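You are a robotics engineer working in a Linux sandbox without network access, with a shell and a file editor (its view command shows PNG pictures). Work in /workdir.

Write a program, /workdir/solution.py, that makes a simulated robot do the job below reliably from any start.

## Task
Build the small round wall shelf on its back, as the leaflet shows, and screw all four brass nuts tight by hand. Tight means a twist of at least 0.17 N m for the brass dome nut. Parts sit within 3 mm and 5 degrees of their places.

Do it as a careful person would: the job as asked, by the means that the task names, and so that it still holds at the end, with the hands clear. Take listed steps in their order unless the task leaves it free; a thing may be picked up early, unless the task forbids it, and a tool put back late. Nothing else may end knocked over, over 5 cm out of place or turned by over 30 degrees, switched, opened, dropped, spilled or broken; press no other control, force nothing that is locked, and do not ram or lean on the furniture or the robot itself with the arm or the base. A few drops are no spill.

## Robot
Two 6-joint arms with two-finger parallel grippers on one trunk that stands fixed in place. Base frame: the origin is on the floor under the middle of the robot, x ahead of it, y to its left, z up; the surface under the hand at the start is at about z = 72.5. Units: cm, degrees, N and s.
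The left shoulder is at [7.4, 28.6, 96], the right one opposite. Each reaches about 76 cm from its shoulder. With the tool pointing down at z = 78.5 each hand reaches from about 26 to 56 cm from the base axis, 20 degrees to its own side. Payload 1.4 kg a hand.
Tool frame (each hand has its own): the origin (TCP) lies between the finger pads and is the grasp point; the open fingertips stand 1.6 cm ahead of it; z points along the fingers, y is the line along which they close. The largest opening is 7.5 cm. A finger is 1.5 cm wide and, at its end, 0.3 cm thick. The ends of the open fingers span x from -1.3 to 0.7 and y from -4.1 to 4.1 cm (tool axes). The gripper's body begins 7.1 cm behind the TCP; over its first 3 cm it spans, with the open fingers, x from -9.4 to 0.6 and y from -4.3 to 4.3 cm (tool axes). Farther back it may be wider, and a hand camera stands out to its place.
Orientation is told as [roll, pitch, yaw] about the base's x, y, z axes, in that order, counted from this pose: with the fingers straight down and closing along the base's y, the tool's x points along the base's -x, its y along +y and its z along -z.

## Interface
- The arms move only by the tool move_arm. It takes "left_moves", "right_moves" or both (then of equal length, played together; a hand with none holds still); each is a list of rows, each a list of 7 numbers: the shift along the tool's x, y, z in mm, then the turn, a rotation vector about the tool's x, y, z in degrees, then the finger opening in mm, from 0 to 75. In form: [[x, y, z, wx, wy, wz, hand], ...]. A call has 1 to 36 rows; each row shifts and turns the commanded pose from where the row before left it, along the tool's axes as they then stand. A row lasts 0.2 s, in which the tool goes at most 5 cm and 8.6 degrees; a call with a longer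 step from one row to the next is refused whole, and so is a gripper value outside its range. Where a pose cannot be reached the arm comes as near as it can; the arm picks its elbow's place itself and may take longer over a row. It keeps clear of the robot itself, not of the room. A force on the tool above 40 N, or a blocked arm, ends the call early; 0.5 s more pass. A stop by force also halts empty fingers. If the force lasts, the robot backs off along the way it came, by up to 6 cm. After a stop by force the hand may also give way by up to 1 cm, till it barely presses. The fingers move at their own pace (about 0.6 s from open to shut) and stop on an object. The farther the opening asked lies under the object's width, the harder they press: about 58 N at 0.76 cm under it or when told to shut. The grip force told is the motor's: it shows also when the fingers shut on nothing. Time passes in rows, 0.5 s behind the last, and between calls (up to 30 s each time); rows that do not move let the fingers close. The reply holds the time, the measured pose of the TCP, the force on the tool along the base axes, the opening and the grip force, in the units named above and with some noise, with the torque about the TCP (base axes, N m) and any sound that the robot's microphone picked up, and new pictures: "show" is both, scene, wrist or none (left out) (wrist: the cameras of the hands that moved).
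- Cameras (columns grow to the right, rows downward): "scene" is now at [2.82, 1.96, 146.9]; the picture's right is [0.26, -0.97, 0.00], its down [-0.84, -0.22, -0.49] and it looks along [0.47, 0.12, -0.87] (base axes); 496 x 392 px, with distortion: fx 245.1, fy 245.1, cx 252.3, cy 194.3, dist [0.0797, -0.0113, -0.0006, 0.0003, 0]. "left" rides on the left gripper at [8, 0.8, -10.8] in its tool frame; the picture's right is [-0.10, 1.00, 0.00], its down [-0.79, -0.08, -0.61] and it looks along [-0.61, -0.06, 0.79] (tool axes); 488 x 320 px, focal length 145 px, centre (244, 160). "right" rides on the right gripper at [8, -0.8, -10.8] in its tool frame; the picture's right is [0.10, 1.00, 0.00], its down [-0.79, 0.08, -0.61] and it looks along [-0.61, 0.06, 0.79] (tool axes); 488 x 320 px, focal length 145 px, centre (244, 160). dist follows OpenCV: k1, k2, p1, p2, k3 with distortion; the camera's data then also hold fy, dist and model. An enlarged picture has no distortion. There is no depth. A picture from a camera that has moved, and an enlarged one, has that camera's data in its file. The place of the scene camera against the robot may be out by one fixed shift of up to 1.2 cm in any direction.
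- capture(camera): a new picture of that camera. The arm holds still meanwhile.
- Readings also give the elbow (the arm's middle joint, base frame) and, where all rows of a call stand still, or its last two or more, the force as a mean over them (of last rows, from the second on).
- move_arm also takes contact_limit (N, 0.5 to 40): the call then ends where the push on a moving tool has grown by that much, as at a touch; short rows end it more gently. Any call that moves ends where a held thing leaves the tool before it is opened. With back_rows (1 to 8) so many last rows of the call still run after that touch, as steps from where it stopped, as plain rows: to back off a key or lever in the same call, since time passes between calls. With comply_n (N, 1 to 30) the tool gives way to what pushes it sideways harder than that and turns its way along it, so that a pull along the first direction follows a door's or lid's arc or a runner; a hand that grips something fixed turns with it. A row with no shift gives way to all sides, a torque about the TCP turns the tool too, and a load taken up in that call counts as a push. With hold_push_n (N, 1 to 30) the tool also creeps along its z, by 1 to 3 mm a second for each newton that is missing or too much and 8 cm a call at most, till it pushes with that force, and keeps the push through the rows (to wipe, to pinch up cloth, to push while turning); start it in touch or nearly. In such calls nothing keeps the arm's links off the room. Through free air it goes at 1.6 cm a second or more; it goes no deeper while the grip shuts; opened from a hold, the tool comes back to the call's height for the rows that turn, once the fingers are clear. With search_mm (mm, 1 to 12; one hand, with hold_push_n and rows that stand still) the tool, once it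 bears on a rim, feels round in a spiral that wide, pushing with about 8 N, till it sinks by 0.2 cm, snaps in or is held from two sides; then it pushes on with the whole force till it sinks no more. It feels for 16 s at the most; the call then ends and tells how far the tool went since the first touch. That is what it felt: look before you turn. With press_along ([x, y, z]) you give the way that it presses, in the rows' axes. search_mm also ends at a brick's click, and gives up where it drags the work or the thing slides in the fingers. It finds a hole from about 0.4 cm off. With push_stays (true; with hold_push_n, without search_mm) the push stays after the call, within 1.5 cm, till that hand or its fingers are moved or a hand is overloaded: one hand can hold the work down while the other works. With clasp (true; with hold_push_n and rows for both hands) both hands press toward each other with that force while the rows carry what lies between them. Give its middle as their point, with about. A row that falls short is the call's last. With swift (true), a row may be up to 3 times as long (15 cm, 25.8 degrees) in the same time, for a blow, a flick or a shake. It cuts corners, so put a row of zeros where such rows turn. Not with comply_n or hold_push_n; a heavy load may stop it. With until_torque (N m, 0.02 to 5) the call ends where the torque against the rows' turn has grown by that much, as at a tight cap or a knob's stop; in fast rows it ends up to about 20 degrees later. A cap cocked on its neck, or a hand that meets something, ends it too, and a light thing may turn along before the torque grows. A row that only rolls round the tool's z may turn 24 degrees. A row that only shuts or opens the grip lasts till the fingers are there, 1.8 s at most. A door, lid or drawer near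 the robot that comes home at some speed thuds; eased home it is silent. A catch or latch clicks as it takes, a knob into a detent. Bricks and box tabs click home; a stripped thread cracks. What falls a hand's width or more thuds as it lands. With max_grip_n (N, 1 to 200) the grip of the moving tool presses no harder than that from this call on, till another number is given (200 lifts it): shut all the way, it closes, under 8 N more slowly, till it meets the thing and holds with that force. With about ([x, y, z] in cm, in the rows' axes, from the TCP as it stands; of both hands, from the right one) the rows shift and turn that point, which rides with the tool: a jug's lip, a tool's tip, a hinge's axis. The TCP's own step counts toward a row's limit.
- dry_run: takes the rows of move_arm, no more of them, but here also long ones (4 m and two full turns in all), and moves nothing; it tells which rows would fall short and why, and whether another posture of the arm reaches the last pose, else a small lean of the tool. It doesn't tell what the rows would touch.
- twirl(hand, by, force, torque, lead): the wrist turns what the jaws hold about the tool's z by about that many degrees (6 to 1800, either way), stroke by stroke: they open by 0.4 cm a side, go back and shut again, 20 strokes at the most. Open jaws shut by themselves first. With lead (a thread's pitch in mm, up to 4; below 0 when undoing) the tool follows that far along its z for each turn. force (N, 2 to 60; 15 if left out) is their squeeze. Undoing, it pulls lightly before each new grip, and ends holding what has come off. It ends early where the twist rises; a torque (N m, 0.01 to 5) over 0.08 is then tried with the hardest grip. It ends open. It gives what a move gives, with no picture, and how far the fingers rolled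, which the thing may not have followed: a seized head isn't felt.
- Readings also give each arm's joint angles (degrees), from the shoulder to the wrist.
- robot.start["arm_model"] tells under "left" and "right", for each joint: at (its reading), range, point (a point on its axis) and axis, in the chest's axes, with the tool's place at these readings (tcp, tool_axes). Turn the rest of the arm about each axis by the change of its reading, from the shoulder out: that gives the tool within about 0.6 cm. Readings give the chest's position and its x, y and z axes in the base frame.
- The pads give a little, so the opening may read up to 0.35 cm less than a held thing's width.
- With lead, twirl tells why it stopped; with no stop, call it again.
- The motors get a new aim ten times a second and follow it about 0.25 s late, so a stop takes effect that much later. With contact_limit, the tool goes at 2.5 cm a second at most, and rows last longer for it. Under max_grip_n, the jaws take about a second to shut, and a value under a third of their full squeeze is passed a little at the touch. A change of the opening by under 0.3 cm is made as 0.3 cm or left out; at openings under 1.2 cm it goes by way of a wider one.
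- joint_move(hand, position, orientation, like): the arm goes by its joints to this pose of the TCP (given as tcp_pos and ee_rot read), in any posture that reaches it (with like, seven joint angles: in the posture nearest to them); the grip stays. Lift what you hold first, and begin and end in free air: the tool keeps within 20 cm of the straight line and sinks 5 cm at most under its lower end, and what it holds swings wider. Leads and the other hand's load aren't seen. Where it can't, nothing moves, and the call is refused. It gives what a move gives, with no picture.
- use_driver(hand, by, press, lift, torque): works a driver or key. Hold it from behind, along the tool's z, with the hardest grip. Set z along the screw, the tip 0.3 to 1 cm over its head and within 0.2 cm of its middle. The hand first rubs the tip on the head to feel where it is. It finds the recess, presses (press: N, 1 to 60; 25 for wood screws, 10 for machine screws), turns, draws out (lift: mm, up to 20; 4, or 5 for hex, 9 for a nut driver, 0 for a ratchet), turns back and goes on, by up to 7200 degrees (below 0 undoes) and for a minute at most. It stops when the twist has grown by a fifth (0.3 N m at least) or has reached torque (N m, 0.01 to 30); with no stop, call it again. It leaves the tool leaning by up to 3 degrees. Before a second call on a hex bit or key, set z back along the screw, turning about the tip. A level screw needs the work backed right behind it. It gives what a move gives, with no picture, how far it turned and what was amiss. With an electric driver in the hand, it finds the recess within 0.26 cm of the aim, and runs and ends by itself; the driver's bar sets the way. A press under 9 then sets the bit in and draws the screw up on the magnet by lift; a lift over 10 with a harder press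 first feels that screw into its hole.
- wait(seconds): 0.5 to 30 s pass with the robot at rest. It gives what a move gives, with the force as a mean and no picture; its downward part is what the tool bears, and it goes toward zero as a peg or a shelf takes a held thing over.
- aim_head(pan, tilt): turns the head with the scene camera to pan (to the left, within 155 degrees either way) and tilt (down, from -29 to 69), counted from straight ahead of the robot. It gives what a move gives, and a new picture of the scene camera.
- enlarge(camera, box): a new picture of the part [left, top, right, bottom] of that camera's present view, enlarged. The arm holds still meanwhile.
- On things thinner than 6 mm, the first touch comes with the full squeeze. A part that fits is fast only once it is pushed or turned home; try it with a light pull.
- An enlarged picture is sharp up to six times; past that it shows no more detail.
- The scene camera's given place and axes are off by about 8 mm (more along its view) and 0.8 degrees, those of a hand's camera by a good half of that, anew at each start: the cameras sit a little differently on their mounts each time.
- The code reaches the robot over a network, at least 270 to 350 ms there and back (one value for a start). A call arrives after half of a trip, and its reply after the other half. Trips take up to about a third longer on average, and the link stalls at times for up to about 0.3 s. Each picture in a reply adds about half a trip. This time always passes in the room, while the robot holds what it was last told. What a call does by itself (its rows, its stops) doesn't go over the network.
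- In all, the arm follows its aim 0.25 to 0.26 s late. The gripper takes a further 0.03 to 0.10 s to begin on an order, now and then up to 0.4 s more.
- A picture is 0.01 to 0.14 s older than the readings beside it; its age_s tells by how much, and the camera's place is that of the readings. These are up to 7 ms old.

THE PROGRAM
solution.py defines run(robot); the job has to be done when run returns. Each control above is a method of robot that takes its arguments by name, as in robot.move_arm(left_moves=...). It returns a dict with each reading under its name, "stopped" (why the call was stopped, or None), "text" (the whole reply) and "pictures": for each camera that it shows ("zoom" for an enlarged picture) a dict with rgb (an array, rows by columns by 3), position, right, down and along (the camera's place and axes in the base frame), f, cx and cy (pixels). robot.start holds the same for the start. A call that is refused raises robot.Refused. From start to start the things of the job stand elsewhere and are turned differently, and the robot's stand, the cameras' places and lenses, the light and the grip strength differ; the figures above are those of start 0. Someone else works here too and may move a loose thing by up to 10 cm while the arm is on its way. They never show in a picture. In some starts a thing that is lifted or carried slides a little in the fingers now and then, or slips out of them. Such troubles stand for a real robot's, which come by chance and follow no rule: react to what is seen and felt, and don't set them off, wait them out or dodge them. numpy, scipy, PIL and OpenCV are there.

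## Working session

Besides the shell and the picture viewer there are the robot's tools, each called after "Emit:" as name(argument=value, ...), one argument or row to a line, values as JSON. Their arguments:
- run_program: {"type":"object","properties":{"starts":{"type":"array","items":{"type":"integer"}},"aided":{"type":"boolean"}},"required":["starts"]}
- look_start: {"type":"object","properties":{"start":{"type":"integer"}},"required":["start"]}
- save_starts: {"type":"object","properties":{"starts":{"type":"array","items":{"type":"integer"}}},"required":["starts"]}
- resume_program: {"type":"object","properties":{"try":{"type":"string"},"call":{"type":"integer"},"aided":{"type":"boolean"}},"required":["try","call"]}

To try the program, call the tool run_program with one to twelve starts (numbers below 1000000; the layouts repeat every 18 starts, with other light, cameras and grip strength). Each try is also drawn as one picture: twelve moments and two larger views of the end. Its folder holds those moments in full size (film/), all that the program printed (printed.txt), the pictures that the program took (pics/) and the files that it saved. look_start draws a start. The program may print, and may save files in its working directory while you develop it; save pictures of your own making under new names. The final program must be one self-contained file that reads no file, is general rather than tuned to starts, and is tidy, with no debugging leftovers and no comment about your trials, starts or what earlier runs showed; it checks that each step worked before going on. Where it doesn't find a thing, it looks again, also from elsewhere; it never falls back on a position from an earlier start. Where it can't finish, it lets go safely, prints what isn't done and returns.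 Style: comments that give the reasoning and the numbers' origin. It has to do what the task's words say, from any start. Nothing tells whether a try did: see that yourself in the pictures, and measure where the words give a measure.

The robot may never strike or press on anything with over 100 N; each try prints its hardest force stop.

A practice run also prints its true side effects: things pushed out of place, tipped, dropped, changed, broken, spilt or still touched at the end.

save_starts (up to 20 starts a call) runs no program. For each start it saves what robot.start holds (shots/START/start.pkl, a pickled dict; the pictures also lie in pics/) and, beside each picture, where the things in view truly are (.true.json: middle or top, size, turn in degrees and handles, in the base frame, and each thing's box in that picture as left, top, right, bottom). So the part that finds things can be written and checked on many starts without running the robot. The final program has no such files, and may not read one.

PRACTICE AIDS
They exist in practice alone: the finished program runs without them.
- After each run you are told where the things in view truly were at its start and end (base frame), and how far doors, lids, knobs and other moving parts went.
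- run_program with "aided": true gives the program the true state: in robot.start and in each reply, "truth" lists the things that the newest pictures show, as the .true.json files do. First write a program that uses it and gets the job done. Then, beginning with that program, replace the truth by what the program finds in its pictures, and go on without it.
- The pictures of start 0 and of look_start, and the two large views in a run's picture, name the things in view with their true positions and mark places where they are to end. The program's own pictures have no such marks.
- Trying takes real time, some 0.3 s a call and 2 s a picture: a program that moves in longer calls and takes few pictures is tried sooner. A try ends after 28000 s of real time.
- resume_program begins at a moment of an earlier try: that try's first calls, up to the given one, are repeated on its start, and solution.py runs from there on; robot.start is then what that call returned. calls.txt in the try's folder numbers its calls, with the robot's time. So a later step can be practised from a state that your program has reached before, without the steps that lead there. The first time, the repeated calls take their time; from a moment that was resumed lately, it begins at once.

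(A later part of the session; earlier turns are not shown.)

```bash
cd /workdir; cat src/50_job.py
```

```text
# ---------------------------------------------------------------- putting parts on the rods

# How closely a part is lined up (three shifts, three turns), and the pushes (N) that it gets in turn to
# enter. The holes leave 0.08 cm all round; those of the front hoop are snug and take 2 to 3 N each.
FITS = {"plank": ((0.04, 0.04, 0.22, 0.8, 0.8, 0.2), (0, 2)),
        "spacer": ((0.035, 0.035, 0.22, 2, 2, 8), (0, 2)),
        "hoop": ((0.04, 0.04, 0.22, 0.6, 0.6, 0.2), (4, 8)),
        "nut": ((0.035, 0.035, 0.22, 1.5, 1.5, 8), (2, 3.5))}
SEATED = 0.15       # twice the scatter of a height taken from pictures
ENTERED = 0.13      # a nut goes 0.25 cm over a rod's tip before it is turned; on top of it, it reads 0
ASTRAY = 0.4        # a hole further than this from its rod's middle is beside the rod
ROD_STEP = 0.82     # so far below its tip a rod gets thicker, and parts may catch there
COCKED = 0.9        # one hole so much deeper than another is 2.5 degrees; at 4.5 a plank wedges


class Fitter(Picker):
    """Threads held parts on to the rods."""

    def pictures_of(self, arm, part, wide=True):
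        """Pictures of a part on the hoop from the hand and from the head; of a small one, close-ups."""
        points = outline_points(part, self.hoop)
        if not isinstance(part, SmallPart):
            return [self.photo(arm, points, 1), self.photo(None, points, 1)]
        pictures = [self.photo(arm, [part.centre - Z], 4.5), self.photo(None, [part.centre], 1)]
        return pictures + [self.photo(arm, points, 1)] if wide else pictures

    def watch(self, arm, part, coarse=True):
        """Finds where a part at the hand is against the hoop."""
        part.cov = part.cov + spread([0.03, 0.01, 0.03], [0.1, 0.2, 0.1])
        self.hoop.cov = self.hoop.cov + sliding(0.02, 0.05)
        if not self.look(arm, self.pictures_of(arm, part, coarse), [part, self.hoop], coarse):
            if coarse:
                raise Trouble("the part or the back hoop is not where it was")
            self.watch(arm, part)

    def gauge_front(self, arm):
        """Finds how the front hoop lies on the rods.

        Under a push it rolls in the fingers, and its upper edges are easily taken for its
        lower ones. So fits are begun from several depths and tilts, till one is beyond doubt.
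        """
        front, holder, random = self.front, self.front.parent, np.random.default_rng(0)
        front.attach(self.hoop, spread([0.1, 0.1, 0.3], [1.5, 1.5, 0.3]))
        self.hoop.cov = self.hoop.cov + sliding(0.05, 0.2)
        pictures, free, found = self.pictures_of(arm, front), [arm.tool, front, self.hoop], []
        before = [(frame.local, frame.cov) for frame in free]
        while len(found) < 8 and all(share < 0.88 for share, _ in found):
            if found:
                front.local = twisted(front.local, np.sqrt(np.diag(front.cov)) * random.standard_normal(6))
            found.append((fit(pictures, self.things, free, self.things)[front][0], front.local))
            for frame, (local, cov) in zip(free, before):
                frame.local, frame.cov = local, cov
        front.local, front.cov = max(found, key=lambda item: item[0])[1], spread(0.05, 0.25)
        seen = self.look(arm, pictures, [front, self.hoop])
        front.attach(holder, spread(0.04, 0.2))
        note('GAUGE', np.array([share for share, _ in found]), self.depths(front))  #D
        if not seen:
            raise Trouble("the two hoops are not where they were")

    def entry(self, part, seat, depth=0.0):
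        """The hand's pose that has the held part over its seat, its underside so far below the rods' tips."""
        return self.hoop.T @ shifted(seat, (ROD_TIP - depth - seat[2, 3]) * Z) @ inverse(part.local)

    @staticmethod
    def depths(part):
        """How far each of a part's holes has come down over its rod's tip."""
        return BOARD_Z + ROD_TIP - apply(part.T, part.shape.holes)[:, 2]

    def on_rods(self, part, seat):
        """Whether a part has its holes over the rods that lead to this seat."""
        holes, rods = (apply(T, part.shape.holes)[:, None, :2] for T in (part.T, self.hoop.T @ seat))
        return np.linalg.norm(holes - rods[:, 0], axis=2).min(1).max() < ASTRAY and self.depths(part).mean() > ENTERED

    def is_seated(self, part, seat):
        return self.on_rods(part, seat) and self.depths(part).min() > ROD_TIP - seat[2, 3] - SEATED

    def bring_over(self, arm, seat):
        def above(lift):
            q = arm.solve(self.entry(part, seat, -0.6))
            if q is None:
                raise Trouble("a rod is out of reach")
            return q - lift * SHOULDER

        part = arm.held
        self.travel(arm, above(2))
        part.cov = part.cov + spread([0.1, 0.05, 0.1], [0.5, 0.7, 0.5])
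        self.watch(arm, part)
        # A rock of every joint both ways finds the middles of their dead bands under this load.
        for goal in (above(1.2) + 1.5 * np.array([1, -1, -1, -1, 1, 1]), above(1.2)):
            arm.follow(arm.ramp(arm.q, goal))

    def line_up(self, arm, seat, tolerance, depth):
        """Sets the part a little above a depth on the rods, so that the shoulder alone will take it past."""
        def settle(tries):
            return arm.settle(self.entry(arm.held, seat, depth), tolerance, arm.held.local[:3, 3], 0.4, tries)

        looks, tries = (2, 3) if depth else (5, 7)      # on the rods there is less to choose
        for _ in range(looks):
            settle(tries)
            self.watch(arm, arm.held, False)
            if settle(0) < 1.4:
                break
        note('pre', arm.miss(self.entry(arm.held, seat, depth), arm.held.local[:3, 3], 0.4)[0] / [1, 1, 1, DEG, DEG, DEG], 'bias', arm.bias)  #D

    def lower(self, arm, seat, depth, enough, pushes, straight):
        """Lowers the part toward a depth, pushing harder each time; returns whether it got far `enough`, and level.

        It goes `straight` down, or else by the shoulder alone, which is steadier and draws it back
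        a little. Once the rods hold a part from the sides, it is wiggled as it is pushed.
        """
        part = arm.held
        for push in pushes:
            wiggle = push > 0 and self.depths(part).max() > 0.45
            if straight:
                path = arm.line(self.entry(part, seat, depth), 0.7)
                self.hoop.cov = self.hoop.cov + sliding(0.05, 0.2)
            else:
                step = (self.depths(part).mean() - depth) / arm.jacobian(arm.q, part.T[:3, 3])[2, 1] * SHOULDER
                path = [arm.q + step * share for share in (0.25, 0.5, 0.75, 1)]
            arm.follow(path, free=False, push=push, wiggle=wiggle)
            if part is self.front:
                self.gauge_front(arm)
            else:
                self.watch(arm, part, straight)
            depths = self.depths(part)
            note('SLIDE' if straight else 'DIP', 'to %.1f push %.0f' % (depth, push), depths, 'rel', twist_between(self.entry(part, seat) @ part.local, part.T)[[0, 1, 3, 4, 5]] / [1, 1, DEG, DEG, DEG], 'lack', path[-1] - arm.q)  #D
            if np.ptp(depths) > COCKED or (depths.mean() > ENTERED and not self.on_rods(part, seat)):
                return False
            if depths.min() > enough:
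                return True
        return False

    def dip(self, arm, seat, kind, depth, attempt):
        """Lines the part up just above a depth and lowers it past that.

        A leaning hand's tip creeps forward as it touches, so it aims a little short. Pictures may
        be out by more than the holes' play, so each attempt aims at the next point of a spiral.
        """
        tolerance, pushes = FITS[kind]
        back = unit(arm.tool.T[:3, 0] * [1, 1, 0])
        aim = 0.03 * back + 0.045 * np.sqrt(attempt) * turn(Z * 2.4 * max(attempt - 1, 0)) @ back
        if kind == "spacer" and depth > 0:
            aim = aim + 0.12 * back     # as far as the thread's play allows
        self.line_up(arm, shifted(seat, aim @ self.hoop.T[:3, :3]), tolerance, depth)
        self.lower(arm, seat, depth + 0.8, depth + 0.28, pushes, straight=False)

    def back_off(self, arm, seat, depth):
        """Lifts the part to just above a depth, straight up if it is beside its rod."""
        note('SNAG', depth)  #D
        if not self.on_rods(arm.held, seat):
            arm.lift(self.depths(arm.held).max() + 0.5, 0.4)
        else:
            arm.follow(arm.line(self.entry(arm.held, seat, depth - 0.45), 0.4), free=False)
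        self.watch(arm, arm.held)

    def start_on_rods(self, arm, seat, kind):
        """Gets the held part's holes over the rods' tips."""
        for attempt in range(10):
            self.dip(arm, seat, kind, 0, attempt)
            if self.on_rods(arm.held, seat):
                return
            self.back_off(arm, seat, 0)
        raise Trouble("it does not go over the rods' tips")

    def slide_down(self, arm, seat, kind):
        """Slides the part down to a seat. Where it hangs up, it is lifted a little and lined up anew."""
        part, way = arm.held, ROD_TIP - seat[2, 3]
        for attempt in range(8):
            reached, moving = self.depths(part).min(), True
            while moving and ENTERED < reached < way - SEATED:
                # Short steps till it is well on: up to there, a hole that hangs up lets the part cock.
                depth = min(reached + (0.9 if reached < 2 else 4), way + 0.35)
                # A spacer has little play. If it is drawn back as it meets the rod's step, it creeps
                # forward off the step under the push; if it meets it from ahead, it stays caught.
                at_step = kind == "spacer" and reached < ROD_STEP + 0.2
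                moving = self.lower(arm, seat, depth, min(reached + 0.25, way - SEATED),
                                    (0, 2) if at_step else (0, 2, 4), straight=not at_step)
                reached = self.depths(part).min()
            if reached > way - 0.6 and self.on_rods(part, seat):
                return      # its own weight does the rest
            if reached > 0.45 and self.on_rods(part, seat):
                self.back_off(arm, seat, reached)
                self.dip(arm, seat, kind, reached, attempt)
            else:
                self.back_off(arm, seat, 0)
                self.start_on_rods(arm, seat, kind)
        self.back_off(arm, seat, 0)
        raise Trouble("it does not slide down")

    def put_on_hoop(self, arm, seat, kind, opening, short=0.0):
        """Threads the held part on, lets go so far `short` of its seat, and checks that it lies there."""
        part = arm.held
        self.bring_over(arm, seat)
        self.start_on_rods(arm, seat, kind)
        self.slide_down(arm, shifted(seat, short * Z), kind)
        arm.let_go(opening)
        part.parent, part.local = self.hoop, seat
        for _ in range(3):
            part.cov = spread([0.04, 0.04, 0.4], 0.3)
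            self.watch(arm, part)
            note('LEFT', twist_between(seat, part.local) / [1, 1, 1, DEG, DEG, DEG])  #D
            if part.local[2, 3] < seat[2, 3] + 2 * SEATED:
                return self.note_seated(part, seat)
            arm.set_opening(0)      # a nip shakes it down
            arm.set_opening(opening)
        part.attach(None, part.cov)
        raise Trouble("it does not sit on its seat")

    def note_seated(self, part, seat):
        part.parent, part.local = self.hoop, seat
        if part not in self.things:
            self.things.append(part)

    def shows_at(self, kind, rod, heights):
        """A small part that the head sees on a rod at about one of these heights, or None."""
        parts = [SmallPart(kind, pose(rod_foot(rod) + z * Z), spread([0.06, 0.06, 0.15], 0.5)) for z in heights]
        picture, found = self.photo(None, [apply(self.hoop.T, parts[0].centre)], 1), []
        for part in parts:
            part.parent = self.hoop
            found.append((fit([picture], [part], [part], self.things)[part][0], part))
        share, part = max(found, key=lambda item: item[0])
        note('SHOWS', kind, rod, '%.2f' % share, part.local[:3, 3])  #D
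        return part if share > 0.7 else None

    # ---- the planks and the front hoop

    def choose_grip(self, arm, part, seat, options, opening):
        """The cheapest of some hand poses, in a big part's frame, that serve both where it lies and at its seat.

        Also returns how far short of the seat to let go: a hand that leans far would meet a rod.
        """
        def surcharge(option):
            grip, short = option
            poses = [shifted(self.hoop.T @ seat @ grip, lift * Z) for lift in (short, ROD_TIP + 0.6 - seat[2, 3])]
            if (any(clearance(apply(T, rest), others) < 0.6 for T in (part.T @ grip, *poses))
                    or clearance(apply(grip, rest), part.shape.solids) < 0.7
                    or clearance(apply(part.T @ grip, tips), others + self.board.solids()) < 0.1):
                return np.inf
            return arm.strain([part.T @ grip]) + arm.strain(poses)

        others = self.near_obstacles(part)
        tips, rest = np.split(gripper_points(opening, arm.camera.local), [TIP_POINTS])
        options = [(cost + 12 * short, (grip, short)) for cost, grip in options for short in (0, 0.8, 1.6)]
        cost, option = cheapest(options, surcharge)
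        if option is None:
            raise Trouble("no grip on it is in reach")
        note('grip %.0f' % cost, option[1], option[0][:3, 3], option[0][:3, 2], arm.solve(part.T @ option[0]))  #D
        return option

    def take(self, arm, part, seat, options, opening, width, weight, middle):
        """Picks up a big part, looking again on the way down; returns how far short of its seat to let go."""
        def see(doubt):
            part.cov, points = doubt, outline_points(part)
            if not self.look(arm, [self.photo(arm, points, 4), self.photo(None, points, 2)], [part]):
                raise Trouble("it is not where it was")

        arm.opening = opening
        for height in (9.0, 4.5):
            grip, short = self.choose_grip(arm, part, seat, options, opening - 1)
            self.travel(arm, arm.solve(shifted(part.T @ grip, height * Z)))
            see(sliding(0.05, 0.1))
        arm.settle(shifted(part.T @ grip, height * Z), (0.4, 0.4, 0.6, 2, 2, 2))
        arm.follow(arm.line(part.T @ grip))
        see(sliding(0.05, 0.1))
        arm.settle(part.T @ grip, (0.15, 0.2, 0.25, 0.7, 0.7, 0.7))
        if not arm.grip(part, width, weight, middle):
            raise Trouble("the fingers missed it")
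        see(part.cov)
        arm.lift(4, 0.8)
        see(spread([0.1, 0.03, 0.1], [0.3, 1.5, 0.3]))
        note('grip is', twist_between(inverse(grip), part.local) / [1, 1, 1, DEG, DEG, DEG])  #D
        return short

    def fit_plank(self, bar):
        plank = self.planks[bar]
        arm, seat = self.nearest_arm(plank.T[:3, 3]), self.seats[plank]
        if self.is_seated(plank, shifted(seat, SEATED * Z)):
            return self.note_seated(plank, seat)
        # A plank is the same either way round: its own y is taken to point away from the arm.
        if (plank.T[:3, 3] - arm.pivots[0]) @ plank.T[:3, 1] < 0:
            plank.local = plank.local @ upright(np.zeros(3), 180)
        options = []        # as upright, as deep and as near the middle as reach allows
        for lean in range(10, 76, 5):
            # The gripper's body has to stay above the plank's edge.
            depth = min(2.2, 7.1 * np.cos(lean * DEG) - 0.6 * np.sin(lean * DEG) - 1.4)
            options += [(lean + 3 * offset - 8 * depth, pose([0, -offset, PLANK_HIGH - depth], hand_axes(90, lean)))
                        for offset in (0, 2, 4, 6, 8)]
        short = self.take(arm, plank, seat, options, 4.5, PLANK_THICK, PLANK_WEIGHT[bar], PLANK_HIGH / 2 * Z)
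        self.put_on_hoop(arm, seat, "plank", 4.5, short)

    def fit_front_hoop(self):
        seat = self.seats[self.front]
        if not self.on_rods(self.front, seat):
            self.start_front_hoop(seat)
        self.front.attach(self.hoop, spread(0.04, 0.2))
        for _ in range(12):
            if self.is_seated(self.front, seat):
                return self.note_seated(self.front, seat)
            self.press_front_hoop(seat)
        raise Trouble("it does not go down")

    def start_front_hoop(self, seat):
        """Sets the front hoop on the rods and pushes it down as far as it will go level.

        Once it is on, it is never lifted: the whole shelf would come up with it.
        """
        arm, options = self.nearest_arm(self.front.T[:3, 3]), []
        # Across a bar, near its middle, with the fingertips reaching past it where there is room.
        for x, y, tip, yaw, lean in itertools.product(BAR_X, (0, -2.5, 2.5), (-0.45, 0.25), (-90, 90), range(-10, 36, 5)):
            R = hand_axes(yaw, lean)
            cost = abs(x) + 3 * abs(y) + 30 * tip + abs(lean - EASY_LEAN) / 2
            options.append((cost, pose([x, y, tip] - R @ tip_corner(lean), R)))
        self.take(arm, self.front, seat, options, 4.5, 2 * BAR_HALF, HOOP_WEIGHT, np.zeros(3))
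        self.bring_over(arm, seat)
        self.start_on_rods(arm, seat, "hoop")
        for push in (5, 8, 11, 14, 17):
            depths = self.depths(self.front)
            if self.is_seated(self.front, seat) or np.ptp(depths) > COCKED:
                break
            self.lower(arm, seat, depths.mean() + 0.3, np.inf, [push], straight=True)
        arm.let_go(4.0)
        self.gauge_front(arm)
        arm.lift(2.5)

    def press_front_hoop(self, seat):
        """Presses with shut fingertips on the bar, toward the hole that stands highest."""
        depths, way = self.depths(self.front), ROD_TIP - seat[2, 3]
        hole = depths.argmin()
        (bar, side), lag = RODS[hole], depths[hole ^ 1] - depths[hole]      # against the bar's other hole
        spot = np.array([BAR_X[bar], side * (ROD_Y[bar] - 3.2) * min(lag / 0.25, 1), HOOP_THICK])
        ways = [(cost, arm, hand_axes(yaw, lean)) for arm in self.arms
                for lean, (cost, yaw, _) in self.stances(arm, SmallPart("spacer", self.front.T @ pose(spot))).items()]
        if not ways:
            raise Trouble("a corner of it is out of reach")
        _, arm, R = min(ways, key=lambda way: way[0])
        note('PRESS', arm.side, spot, R[:, 2])  #D

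        def above(gap):
            return pose(apply(self.front.T, spot) + gap * Z - R @ [0.55, 0, FINGERTIP], R)

        arm.opening = 0
        self.travel(arm, arm.solve(above(2.5)))
        self.gauge_front(arm)
        arm.follow(arm.line(above(0.7), 0.8))
        arm.settle(above(0.7), (0.15, 0.15, 0.35, 3, 3, 5), FINGERTIP * Z)
        for push in (3, 6, 9, 12, 16, 20, 25):
            arm.follow(arm.line(above(-0.3), 0.4), free=False, push=push)
            self.gauge_front(arm)
            note('PRESSED %d' % push, self.depths(self.front), 'tip', twist_between(above(0), arm.tool.T)[:3])  #D
            # Half a centimetre ahead of the others is as far as it goes without cocking.
            if (self.depths(self.front)[hole] > min(way - SEATED / 2, depths[hole] + 0.35)
                    or np.linalg.norm(twist_between(above(0), arm.tool.T)[:2]) > BAR_HALF):
                break
        arm.lift(2.5)

    # ---- spacers and nuts

    def stances(self, arm, part):
        """For each lean that serves for a small part on its rod: a cost, the best yaw and the range of yaws round it."""
        def strain(yaw, lean):
            poses = [small_grip(part, part.centre + lift * Z, yaw, lean) for lift in (0, 3.5)]
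            clear = arm.may_reach(poses[0]) and all(
                clearance(apply(T, points), obstacles) > 0.7 and clearance(apply(T, points), [PLATE]) > 2 for T in poses)
            return arm.strain(poses) if clear else np.inf

        points = gripper_points(2 * part.radius + 2 * FINGER_PLAY, arm.camera.local)[TIP_POINTS:]
        obstacles, swings, found = self.near_obstacles(None), np.arange(-90, 91, 15), {}
        yaws = arm.bearing(part.centre)[0] + swings
        for lean in range(0, max(LEANS) + 1, 5):
            strains = np.array([strain(yaw, lean) for yaw in yaws])
            costs = strains + abs(swings) / 4 + abs(lean - 20) / 2
            low = high = best = costs.argmin()
            while low > 0 and strains[low - 1] < strains[best] + 20:
                low -= 1
            while high < len(yaws) - 1 and strains[high + 1] < strains[best] + 20:
                high += 1
            # A nut takes six turns, so short strokes are dear; they also show that the arm is cramped.
            strokes = 6 * 360 / max(yaws[high] - yaws[low], 1)
            found[lean] = costs[best] + strokes, yaws[best], (yaws[high], yaws[low])
        least = min(cost for cost, *_ in found.values())
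        return {lean: stance for lean, stance in found.items() if stance[0] < least + 15}

    def stances_at_rod(self, kind, rod, height):
        """The arm for a rod and its stances there. The arm that is far from the parts may need them passed over."""
        part = SmallPart(kind, self.hoop.T @ pose(rod_foot(rod) + height * Z))
        handy = self.nearest_arm(apply(self.board.T, PARTS_END * Y))
        stances = {arm: self.stances(arm, part) for arm in self.arms}
        options = [(cost + 12 * (arm is not handy), arm) for arm in self.arms for cost, *_ in stances[arm].values()]
        if not options:
            raise Trouble("its rod is out of reach")
        _, arm = min(options, key=lambda option: option[0])
        note('stances', arm.side, rod, {k: (round(c), round(y), round(r[0] - r[1])) for k, (c, y, r) in stances[arm].items()})  #D
        return arm, stances[arm]

    def fetch_for(self, arm, kind, stances):
        """Picks up a part at a lean that serves at its rod; returns that lean."""
        least = min(cost for cost, *_ in stances.values())
        return self.fetch(arm, kind, {lean: stance[0] - least for lean, stance in stances.items()}).lean

    def round_seat(self, arm, rod, height, yaw, lean):
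        """The seat of the round part in this hand, turned to suit the hand's yaw."""
        turned = hand_axes(yaw, lean) @ arm.held.local[:3, :3]
        return upright(rod_foot(rod) + height * Z, heading(turned) - heading(self.hoop.T))

    def fit_spacer(self, rod):
        # An attempt that was broken off may have left one there.
        spacer = self.shows_at("spacer", rod, [SPACER_SEAT]) if rod in self.tried else None
        if spacer is not None:
            return self.note_seated(spacer, pose(rod_foot(rod) + SPACER_SEAT * Z))
        arm, stances = self.stances_at_rod("spacer", rod, SPACER_SEAT)
        lean = self.fetch_for(arm, "spacer", stances)
        self.tried.add(rod)
        seat = self.round_seat(arm, rod, SPACER_SEAT, stances[lean][1], lean)
        self.put_on_hoop(arm, seat, "spacer", 2 * (SPACER_RADIUS + FINGER_PLAY))
```

```bash
cd /workdir; cat src/60_nuts.py src/70_run.py; cat dev/harness.py dev/s1.py dev/build.py
```

```text
# ---------------------------------------------------------------- screwing the nuts on

PITCH = 0.1                         # an M6 thread
THREAD_START = ROD_TIP - 0.3        # the height at which a nut sits on its rod before it is turned
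MOST_TURN = 4500                    # degrees; twice what the 6 mm of thread take
SNUG, TIGHT = 0.12, 0.34            # N m: well over a free nut's drag, and twice the 0.17 asked for
SLACK = 35                          # degrees; on a tight nut, the pads and the wrist give by half of that
HOLD_DOWN = 4                       # N on the nut: the thread takes, and the light shelf stays put
NUT_OPENING = 4.8
SWING_LIFT = 2.6                    # a swinging hand may sag by a centimetre, and must not hook the hoop


class Spanner:
    """A hand that swings round a rod to turn its nut. It leans, so the whole arm takes part."""

    def __init__(self, cell, arm, nut, rod, height, lean, stroke):
        self.cell, self.arm, self.nut, self.rod, self.height = cell, arm, nut, rod, height
        self.first, self.last = stroke
        self.middle, self.turned, self.stand = (self.first + self.last) / 2, 0.0, self.nut_at(0)[:2, 3]
        # The hand's pose round the nut; the fingertips keep 4.5 mm above the hoop.
        self.around = small_grip(nut, (NUT_SIDE / 2 + 0.3) * Z, 0, lean)

    def yaw(self):
        return self.middle + wrapped(np.arctan2(-self.arm.tool.T[0, 1], self.arm.tool.T[1, 1]) / DEG - self.middle)

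    def nut_at(self, yaw):
        return upright(apply(self.cell.hoop.T, rod_foot(self.rod) + self.height * Z), yaw)

    def hand_at(self, yaw, lift=0.0):
        return shifted(self.nut_at(yaw) @ self.around, lift * Z)

    def arc(self, hold, end, step):
        """Postures, `step` degrees apart, that swing the hand toward a yaw with this pose against the nut."""
        path = [self.arm.q]
        for yaw in np.linspace(self.yaw(), end, int(abs(end - self.yaw()) / step) + 2)[1:]:
            q = self.arm.solve(self.nut_at(yaw) @ hold, path[-1])
            if q is None:
                break
            path.append(q)
        return path[1:] or path

    def look(self):
        """Finds the hoop and the nut's height anew; returns the gap under the nut."""
        before = self.cell.hoop.T  #D
        self.cell.note_seated(self.nut, pose(rod_foot(self.rod) + self.height * Z))
        self.nut.cov = spread([0.02, 0.02, 0.15], 0.3)
        self.cell.hoop.cov = self.cell.hoop.cov + sliding(0.04, 0.2)
        self.cell.watch(self.arm, self.nut)
        self.height = max(NUT_SEAT, (self.height + self.nut.local[2, 3]) / 2)
        note('NUT turned %.0f yaw %.0f gap %.2f' % (self.turned, self.yaw(), self.nut.local[2, 3] - NUT_SEAT), 'w %.1f' % self.arm.width, 'hand off', twist_between(self.hand_at(self.yaw()), self.arm.tool.T)[:3], 'hoop', twist_between(before, self.cell.hoop.T)[[0, 1, 5]] / [1, 1, DEG], self.cell.hoop.T[:2, 3], '%.1f' % heading(self.cell.hoop.T), nut_truth(self))  #D
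        if np.linalg.norm(self.nut_at(0)[:2, 3] - self.stand) > 2:
            raise Trouble("the shelf has moved, and the strokes no longer suit it")
        return self.nut.local[2, 3] - NUT_SEAT

    def come_over(self):
        """Comes from afar to a nut that is on its rod."""
        self.arm.opening = NUT_OPENING
        self.cell.travel(self.arm, self.arm.solve(self.hand_at(self.middle, SWING_LIFT + 0.5)))
        self.look()

    def rise(self):
        """Opens, and lifts the fingers clear of the hoop."""
        if self.arm.opening == 0:
            self.arm.let_go(NUT_OPENING)
        for _ in range(3):
            if twist_between(self.hand_at(self.yaw()), self.arm.tool.T)[2] > SWING_LIFT - 0.7:
                return
            self.arm.follow(self.arm.line(self.hand_at(self.yaw(), SWING_LIFT), 1.0))
        raise Trouble("the hand does not come up from the nut")

    def take_hold(self, yaw):
        """Swings to a yaw above the nut, comes down and shuts the fingers, but only at the right height."""
        for _ in range(3):
            self.rise()
            self.arm.follow(self.arc(shifted(self.around, SWING_LIFT * Z), yaw, 12), swift=True)
            reached = self.yaw()
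            note('SWUNG', twist_between(self.hand_at(reached, SWING_LIFT), self.arm.tool.T)[:3])  #D
            self.arm.follow(self.arm.line(self.hand_at(reached, 0.2), 0.6))
            self.look()
            if self.arm.settle(self.hand_at(reached), (0.25, 0.3, 0.2, 2, 2, 8), FINGERTIP * Z, tries=6) < 1.4:
                self.arm.set_opening(0)
                note('HOLD', twist_between(self.hand_at(self.yaw()), self.arm.tool.T)[:3], self.arm.width)  #D
                if abs(self.arm.width - 2 * NUT_RADIUS) < PAD_GIVE:
                    return
        raise Trouble("the fingers miss the nut")

    def turn_to(self, yaw, step, torque):
        """Turns the nut clockwise toward a yaw, by so many degrees a row; returns whether it withstood a torque."""
        before = self.yaw()
        hold = inverse(self.nut_at(before)) @ self.arm.tool.T     # keeping to this strains the shelf least
        self.arm.follow(self.arc(hold, yaw, step), free=False, push=HOLD_DOWN, until_torque=torque)
        self.turned += before - self.yaw()
        self.height = max(NUT_SEAT, self.height - PITCH * (before - self.yaw()) / 360)
        note('STROKE %.2f by %.0f' % (torque, before - self.yaw()), repr(self.arm.stopped)[:60], self.arm.moment, self.arm.width, twist_between(self.hand_at(self.yaw()), self.arm.tool.T)[:3])  #D
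        return "torque" in self.arm.stopped

    def tighten(self):
        """Turns on slowly, so that the stop comes in time; returns whether the nut withstood the full twist."""
        self.take_hold(min(self.first, self.middle + 35))
        withstood = self.turn_to(max(self.last, self.middle - 35), 2.5, TIGHT)
        self.rise()
        if withstood and self.look() > 2 * SEATED:
            raise Trouble("the nut is stuck above the hoop")
        return withstood

    def screw_down(self):
        """Runs the nut down and tightens it, and leaves the hand open above it."""
        for _ in range(100):
            if self.arm.opening > 0:
                self.take_hold(self.first)
            if self.turn_to(self.last, 7, SNUG) and any(self.tighten() for _ in range(2)):
                return
            self.rise()
            if self.turned > MOST_TURN:
                break
        raise Trouble("the nut does not get tight")


# ---------------------------------------------------------------- the job

ATTEMPTS = 6    # for each step; after a failed one the hands are cleared and everything is looked for again


class Job(Fitter):

    def __init__(self, robot):
        super().__init__(robot)
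        self.mishaps = Trouble, robot.Refused, ValueError   # the last comes from a fit to a useless picture
        self.done = 0  #D
        self.tried = set()      # the rods to which a spacer has been carried
        self.nuts = {}          # the nut that has been carried to each rod
        self.unchecked = []     # the rods whose nuts are to be tried again

    def prepare(self):
        """Parks the arms, finds how their cameras sit, and finds the big parts."""
        for arm in self.arms:
            arm.follow(arm.ramp(arm.q, PARKED, 4.0))
            arm.jump(PARKED)
            if not any(self.calibrate_camera(arm) for _ in range(3)):
                raise Trouble(f"the {arm.side} camera does not show its fingers")
        for pan in HEAD_PANS:
            try:
                return self.survey(pan)
            except self.mishaps as trouble:
                print(f"the first look round: {trouble}")
        raise Trouble("the parts were not found")

    def return_to(self, rod):
        """A hand above the nut that the head sees on a rod, or None if there is none."""
        self.things = [thing for thing in self.things if thing is not self.nuts[rod]]
        nut = self.shows_at("nut", rod, np.linspace(NUT_SEAT, THREAD_START, 3))
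        if nut is None:
            return None
        arm, stances = self.stances_at_rod("nut", rod, NUT_SEAT)
        lean = min(stances, key=lambda lean: stances[lean][0])
        spanner = Spanner(self, arm, nut, rod, max(NUT_SEAT, nut.local[2, 3]), lean, stances[lean][2])
        self.nuts[rod] = nut
        spanner.come_over()
        return spanner

    def fit_nut(self, rod):
        # An attempt that was broken off may have left one there.
        spanner = self.return_to(rod) if rod in self.nuts else None
        if spanner is None:
            arm, stances = self.stances_at_rod("nut", rod, NUT_SEAT)
            lean = self.fetch_for(arm, "nut", stances)
            self.nuts[rod] = arm.held
            spanner = Spanner(self, arm, arm.held, rod, THREAD_START, lean, stances[lean][2])
            seat = self.round_seat(arm, rod, THREAD_START, spanner.first, lean)
            self.bring_over(arm, seat)
            self.start_on_rods(arm, seat, "nut")
            arm.held = arm.load = None      # the rod bears it now
        spanner.screw_down()
        self.note_turned(rod)

    def note_turned(self, rod):
        """Turning one nut may let the stack under the others settle, so they are to be tried again."""
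        self.unchecked = [other for other in reversed(self.nuts) if other != rod]

    def check_nuts(self):
        """Goes round the nuts till each has stood the full twist since any of them last gave."""
        for _ in range(3 * len(RODS)):
            rod = self.unchecked[0]
            spanner = self.return_to(rod)
            if spanner is None:
                raise Trouble("one does not show on its rod")
            if not spanner.tighten():
                spanner.screw_down()
            note('CHECKED', rod, spanner.turned)  #D
            self.unchecked.remove(rod)
            if spanner.turned > SLACK:
                self.note_turned(rod)
            if not self.unchecked:
                return
        raise Trouble("they keep giving")

    def steps(self):
        """The leaflet's steps. Far rods come first, as the hand leans over the near ones."""
        names = {rod: f"{('far', 'near')[rod[0]]} {'left' if rod[1] > 0 else 'right'}" for rod in RODS}
        rods = sorted(RODS, key=lambda rod: rod[1])
        return [*((f"the check of the {arm.side} arm", self.calibrate_arm, arm) for arm in self.arms),
                ("the long plank", self.fit_plank, 0), ("the short plank", self.fit_plank, 1),
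                *((f"the {names[rod]} spacer", self.fit_spacer, rod) for rod in rods),
                ("the front hoop", self.fit_front_hoop),
                *((f"the {names[rod]} nut", self.fit_nut, rod) for rod in rods),
                ("the last check of the nuts", self.check_nuts)]

    def clear_hands(self):
        """Empties the hands and parks them."""
        for arm in self.arms:
            if arm.held is not None:
                self.put_back(arm)
            if arm.opening == 0:
                arm.let_go(max(4.0, arm.width + 1.5))
            self.park(arm)

    def put_back(self, arm):
        """Sets a held part down where it was taken from; a big one that is on the rods stays there."""
        part = arm.held
        if part in self.seats and self.on_rods(part, self.seats[part]):
            return arm.let_go(4.0)
        try:
            self.travel(arm, arm.solve(shifted(arm.taken_from @ inverse(part.local), 4.5 * Z)))
            self.look(arm, [self.photo(arm, outline_points(part), 4)], [part])
            home = arm.taken_from @ inverse(part.local)
            arm.settle(shifted(home, 4 * Z), (0.2, 0.2, 0.5, 1, 1, 1), part.local[:3, 3])
            arm.follow(arm.line(home, 0.7), free=False)
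        except Dropped:
            pass
        arm.let_go(max(4.0, arm.width + 1.5))

    def attempt(self, name, action, *arguments):
        """Does a step, beginning anew where it goes wrong; returns whether it was done."""
        for attempt in range(ATTEMPTS):
            try:
                if attempt:
                    self.clear_hands()
                    self.find_again()
                action(*arguments)
                return True
            except self.mishaps as trouble:
                print(f"{name}: {trouble}")
                note('TROUBLE', name, repr(trouble), _tb.format_exc() if isinstance(trouble, ValueError) else '')  #D
        return False

    def build(self):
        """Does the steps in their order; returns the names of those left undone."""
        steps = self.steps()
        steps = steps[self.done:getattr(self, 'stop', 99)]  #D
        while steps and self.attempt(*steps[0]):
            self.done += 1; checkpoint(self, steps[0][0])  #D
            steps.pop(0)
        return [name for name, *_ in steps]


def run(robot):
    job = Job(robot)
    try:
        job.prepare()
    except job.mishaps as trouble:
        print(f"Nothing is built: {trouble}")
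        return
    checkpoint(job, 'survey')  #D
    left = job.build()
    if not job.attempt("clearing the hands", job.clear_hands):
        left.append("clearing the hands")
    print("Not done: " + ", ".join(left) if left else "The shelf is built and its four nuts are tight.")


# ======== DEV HARNESS
import pickle as _pk, time as _time, io as _io, os as _os, traceback as _tb, base64 as _b64, zlib as _zl
np.set_printoptions(precision=2, suppress=True, linewidth=200)
class _P(_pk.Pickler):
    def persistent_id(s, o):
        if isinstance(o, _Robot): return 'robot'
        if isinstance(o, type) and globals().get(o.__name__) is o and o.__module__ == Frame.__module__: return 'class:' + o.__name__
    def reducer_override(s, o):
        if type(o).__module__ == Frame.__module__ and not isinstance(o, type) and hasattr(o, '__dict__') and not callable(o):
            d = dict(o.__dict__)
            if isinstance(o, Picture): d['image'] = cv2.imencode('.png', o.image.astype(np.uint8))[1]
            return object.__new__, (type(o),), d
        return NotImplemented
class _U(_pk.Unpickler):
    robot = None
    def persistent_load(s, k): return s.robot if k == 'robot' else globals()[k[6:]]
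def _dumps(o):
    b = _io.BytesIO(); _P(b, 4).dump(o); return b.getvalue()
def _loads(b, robot=None):
    u = _U(_io.BytesIO(b)); u.robot = robot; return u.load()
def _thaw(p):
    if p.image.ndim < 3: p.image = cv2.imdecode(p.image, 1).astype(np.float32)
    return p
def _overlay(pictures, bodies, others, before=None):
    ims = []
    for p in pictures:
        im = cv2.resize(p.image.astype(np.uint8)[..., ::-1], None, fx=2, fy=2, interpolation=cv2.INTER_CUBIC)
        for o in outlines([p], bodies, others):
            _, px, n = o.place(); off, st = p.nearest_edges(px, n, 2)
            for u, d, s in zip(px, off, st):
                cv2.circle(im, (int(round((u[0] * 2 + .5) * 4)), int(round((u[1] * 2 + .5) * 4))), 4, (0, 255, 0) if abs(d) < 1 and s > 3.5 else (0, 0, 255), -1, cv2.LINE_AA, 2)
        ims.append(np.pad(im, ((0, 784 - im.shape[0]), (0, 0), (0, 0))))
    return np.hstack(ims)
class _Robot:
    def __init__(s, r, calls=0):
        s.r = r; s.start = r.start; s.Refused = r.Refused; s.calls = calls; s.t = r.start.get('t', 0); s.truth = r.start.get('truth'); s.log = open('calls.log', 'a'); s.last = r.start
    def __getattr__(s, k):
        f = getattr(s.r, k)
        def g(**a):
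            if _time.time() - _T0 > _CAP: raise RuntimeError('dev time cap')
            s.calls += 1; r = f(**a); s.t = r.get('t', s.t)
            if 't' in r: s.last = r
            if r.get('truth'): s.truth = r['truth']
            s.log.write('#%d %s %s\n%s\n' % (s.calls, k, {x: (len(v) if 'moves' in x else v) for x, v in a.items()}, r['text'])); s.log.flush()
            return r
        return g
_T0 = _time.time(); _R = None; _nfit = [0]; _fit = fit; _SAVE = True
def note(*a):
    with open('notes.txt', 'a') as f: print('[%d %.0fs %.0f]' % (_R.calls, _R.t, _time.time() - _T0) if _R else '', *a, file=f)
def fit(pictures, bodies, free, others=(), coarse=True):
    if not _SAVE: return _fit(pictures, bodies, free, others, coarse)
    _nfit[0] += 1; name = 'fit%04d_%03d' % (_R.calls if _R else 0, _nfit[0])
    open(name + '.pkl', 'wb').write(_dumps((pictures, bodies, free, list(others), coarse)))
    before = [f.local for f in free]; t = _time.process_time()
    r = _fit(pictures, bodies, free, others, coarse)
    note(name, '%.1fs' % (_time.process_time() - t), ' '.join('%.2f/%d' % r[b] for b in bodies if r[b][1]), '|', *[twist_between(b, f.local) / [1, 1, 1, DEG, DEG, DEG] for b, f in zip(before, free)][:3])
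    cv2.imwrite(name + '.jpg', _overlay(pictures, bodies, others), [1, 85])
    return r
_photo = Cell.photo
def _photo2(self, *a, **k):
    p = _photo(self, *a, **k); open('pic%04d.pkl' % _R.calls, 'wb').write(_dumps(p)); return p
Cell.photo = _photo2
def dlog(a, path, way, cmd, free):
    if _R: _pk.dump((a.side, path[0], path[-1], way, cmd, a.q, a.load_torque(a.q), a.load, free, path[max(0, len(path) - 5)]), open('follow.pkl', 'ab'))
def checkpoint(job, name):
    open('ck%04d.pkl' % _R.calls, 'wb').write(_dumps((job, _R.calls))); note('CHECKPOINT', name)
def truth(word):
    t = _R.truth or []
    return [(x['centre'], x['yaw'], x['tilt']) for x in (t['things'] if isinstance(t, dict) else t) if word in x['name']]
def nut_truth(sp):
    p = sp.nut_at(0)[:3, 3]; t = sorted(truth('nut'), key=lambda x: np.linalg.norm(np.array(x[0]) - p)) if _R else []
    return 'TRUE yaw %s z %s tilt %s hoop %s' % (t[0][1], t[0][0][2], t[0][2], [x[1] for x in truth('hoop')]) if t else ''
_CK = None; _run = run; _CAP = 11000
def run(robot):
    global _R
    _R = _Robot(robot); job = None
    if _CK:
        def dist(c): return sum(abs(a.q - np.array(robot.start[a.side + '_joint angles'])[a.JOINTS]).sum() for a in c[0].arms)
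        job, _R.calls = min((_loads(open(f, 'rb').read(), _R) for f in _CK), key=dist); note('RESUMED %.2f' % dist((job, 0)))
        if 'upgrade' in globals(): upgrade(job)
    try: dev_run(_R, job)
    except Exception: print(_tb.format_exc()); note(_tb.format_exc())
def upgrade(j):
    for a in j.arms: a.stopped = ''
    if not hasattr(j, 'nuts'): j.nuts = {r: s.nut for r, s in getattr(j, 'spanners', {}).items()}
    if not hasattr(j, 'unchecked'): j.unchecked = []
    j.mishaps = Trouble, ValueError, getattr(j.robot, 'Refused', Trouble)
def dev_run(robot, j):
    if j is None: return _run(robot)
    left = j.build()
    j.clear_hands(); print('LEFT', left)
"""build.py [script.py [checkpoint.pkl]] : dev build;  build.py final : the clean program"""
import sys,glob,base64,zlib,re
src=''.join(open(f).read() for f in sorted(glob.glob('/workdir/src/*.py')))
if sys.argv[1]=='final':
    src=''.join(l for l in src.splitlines(True) if not l.rstrip().endswith('#D'))
else:
    src+=open('/workdir/dev/harness.py').read()+open(sys.argv[1]).read()
    if len(sys.argv)>2: src+='\n_CK=%r\n'%['/workdir/'+f for f in sys.argv[2:]]
compile(src,'solution.py','exec');open('/workdir/solution.py','w').write(src)
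```

```bash
cd /workdir; for s in 62 67 71 66; do echo "=== $s"; grep -n "TROUBLE\|CHECKPOINT" runs/031_start$s/notes.txt | cut -c1-150; done
```

```text
=== 62
15:[17 22s 27] CHECKPOINT survey
20:[21 36s 35] CHECKPOINT the check of the left arm
26:[26 50s 46] CHECKPOINT the check of the right arm
77:[79 128s 169] CHECKPOINT the long plank
119:[128 203s 286] CHECKPOINT the short plank
168:[176 281s 418] CHECKPOINT the far right spacer
209:[215 347s 528] CHECKPOINT the near right spacer
276:[278 475s 731] CHECKPOINT the far left spacer
333:[329 561s 888] CHECKPOINT the near left spacer
453:[421 756s 1333] CHECKPOINT the front hoop
605:[581 1174s 2211] CHECKPOINT the far right nut
629:[596 1211s 2245] TROUBLE the near right nut Dropped('a part slipped out of the fingers') 
679:[640 1297s 2414] TROUBLE the near right nut Trouble('the part or the back hoop is not where it was') 
822:[797 1713s 3408] CHECKPOINT the near right nut
1091:[1009 2336s 4630] CHECKPOINT the far left nut
1641:[1257 3025s 5409] TROUBLE the near left nut Dropped('a part slipped out of the fingers') 
2642:[1724 4364s 6723] TROUBLE the near left nut Trouble('no nut could be picked up') 
3641:[2188 5683s 7766] TROUBLE the near left nut Trouble('no nut could be picked up') 
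4640:[2652 7020s 8802] TROUBLE the near left nut Trouble('no nut could be picked up') 
5639:[3116 8343s 9840] TROUBLE the near left nut Trouble('no nut could be picked up') 
6638:[3580 9642s 10926] TROUBLE the near left nut Trouble('no nut could be picked up') 
=== 67
17:[17 22s 27] CHECKPOINT survey
22:[21 37s 35] CHECKPOINT the check of the left arm
28:[26 51s 46] CHECKPOINT the check of the right arm
97:[88 146s 181] CHECKPOINT the long plank
151:[143 228s 301] CHECKPOINT the short plank
202:[191 311s 435] CHECKPOINT the far right spacer
291:[256 412s 616] CHECKPOINT the near right spacer
389:[327 581s 838] CHECKPOINT the far left spacer
434:[370 656s 961] CHECKPOINT the near left spacer
511:[431 771s 1234] CHECKPOINT the front hoop
679:[622 1244s 2177] CHECKPOINT the far right nut
735:[668 1339s 2324] TROUBLE the near right nut Trouble('the part or the back hoop is not where it was') 
804:[711 1424s 2553] TROUBLE the near right nut Trouble('the part or the back hoop is not where it was') 
897:[767 1545s 2855] TROUBLE the near right nut Trouble('the part or the back hoop is not where it was') 
1052:[941 1986s 3918] CHECKPOINT the near right nut
1118:[994 2098s 4106] TROUBLE the far left nut Trouble('the part or the back hoop is not where it was') 
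1168:[1027 2183s 4186] TROUBLE the far left nut Trouble('no nut could be picked up') 
1218:[1060 2262s 4259] TROUBLE the far left nut Trouble('no nut could be picked up') 
1268:[1093 2341s 4328] TROUBLE the far left nut Trouble('no nut could be picked up') 
1318:[1126 2420s 4399] TROUBLE the far left nut Trouble('no nut could be picked up') 
1368:[1159 2500s 4471] TROUBLE the far left nut Trouble('no nut could be picked up') 
=== 71
17:[17 22s 33] CHECKPOINT survey
22:[21 36s 42] CHECKPOINT the check of the left arm
28:[26 50s 52] CHECKPOINT the check of the right arm
143:[129 195s 344] CHECKPOINT the long plank
200:[187 284s 509] CHECKPOINT the short plank
252:[237 362s 638] CHECKPOINT the far right spacer
307:[285 434s 762] CHECKPOINT the near right spacer
417:[365 604s 990] CHECKPOINT the far left spacer
487:[430 727s 1167] CHECKPOINT the near left spacer
580:[502 863s 1495] CHECKPOINT the front hoop
774:[736 1384s 2517] CHECKPOINT the far right nut
911:[898 1796s 3425] CHECKPOINT the near right nut
961:[943 1894s 3616] TROUBLE the far left nut Trouble('the part or the back hoop is not where it was') 
992:[960 1939s 3669] TROUBLE the far left nut Dropped('a part slipped out of the fingers') 
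1145:[1127 2355s 4568] CHECKPOINT the far left nut
1979:[1469 3354s 5636] TROUBLE the near left nut Trouble('no nut could be picked up') 
2970:[1925 4656s 6868] TROUBLE the near left nut Trouble('no nut could be picked up') 
3985:[2393 5980s 7916] TROUBLE the near left nut Trouble('no nut could be picked up') 
4990:[2852 7329s 8977] TROUBLE the near left nut Trouble('no nut could be picked up') 
5995:[3317 8656s 10025] TROUBLE the near left nut Trouble('no nut could be picked up') 
=== 66
18:[17 21s 28] CHECKPOINT survey
23:[21 34s 36] CHECKPOINT the check of the left arm
29:[26 49s 48] CHECKPOINT the check of the right arm
82:[78 123s 161] CHECKPOINT the long plank
151:[143 217s 317] CHECKPOINT the short plank
200:[192 293s 441] CHECKPOINT the far right spacer
249:[238 360s 564] CHECKPOINT the near right spacer
328:[315 485s 763] CHECKPOINT the far left spacer
407:[382 607s 955] CHECKPOINT the near left spacer
491:[450 726s 1227] CHECKPOINT the front hoop
521:[468 762s 1274] TROUBLE the far right nut Trouble('the part or the back hoop is not where it was') 
747:[755 1380s 2541] CHECKPOINT the far right nut
906:[940 1824s 3551] CHECKPOINT the near right nut
1123:[1190 2380s 4735] CHECKPOINT the far left nut
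1305:[1382 2846s 5816] CHECKPOINT the near left nut
1310:[1383 2846s 5818] TROUBLE the last check of the nuts Trouble('one does not show on its rod') 
1358:[1425 2921s 5930] TROUBLE the last check of the nuts Trouble('one does not show on its rod') 
1383:[1448 2965s 5993] CHECKPOINT the last check of the nuts
```

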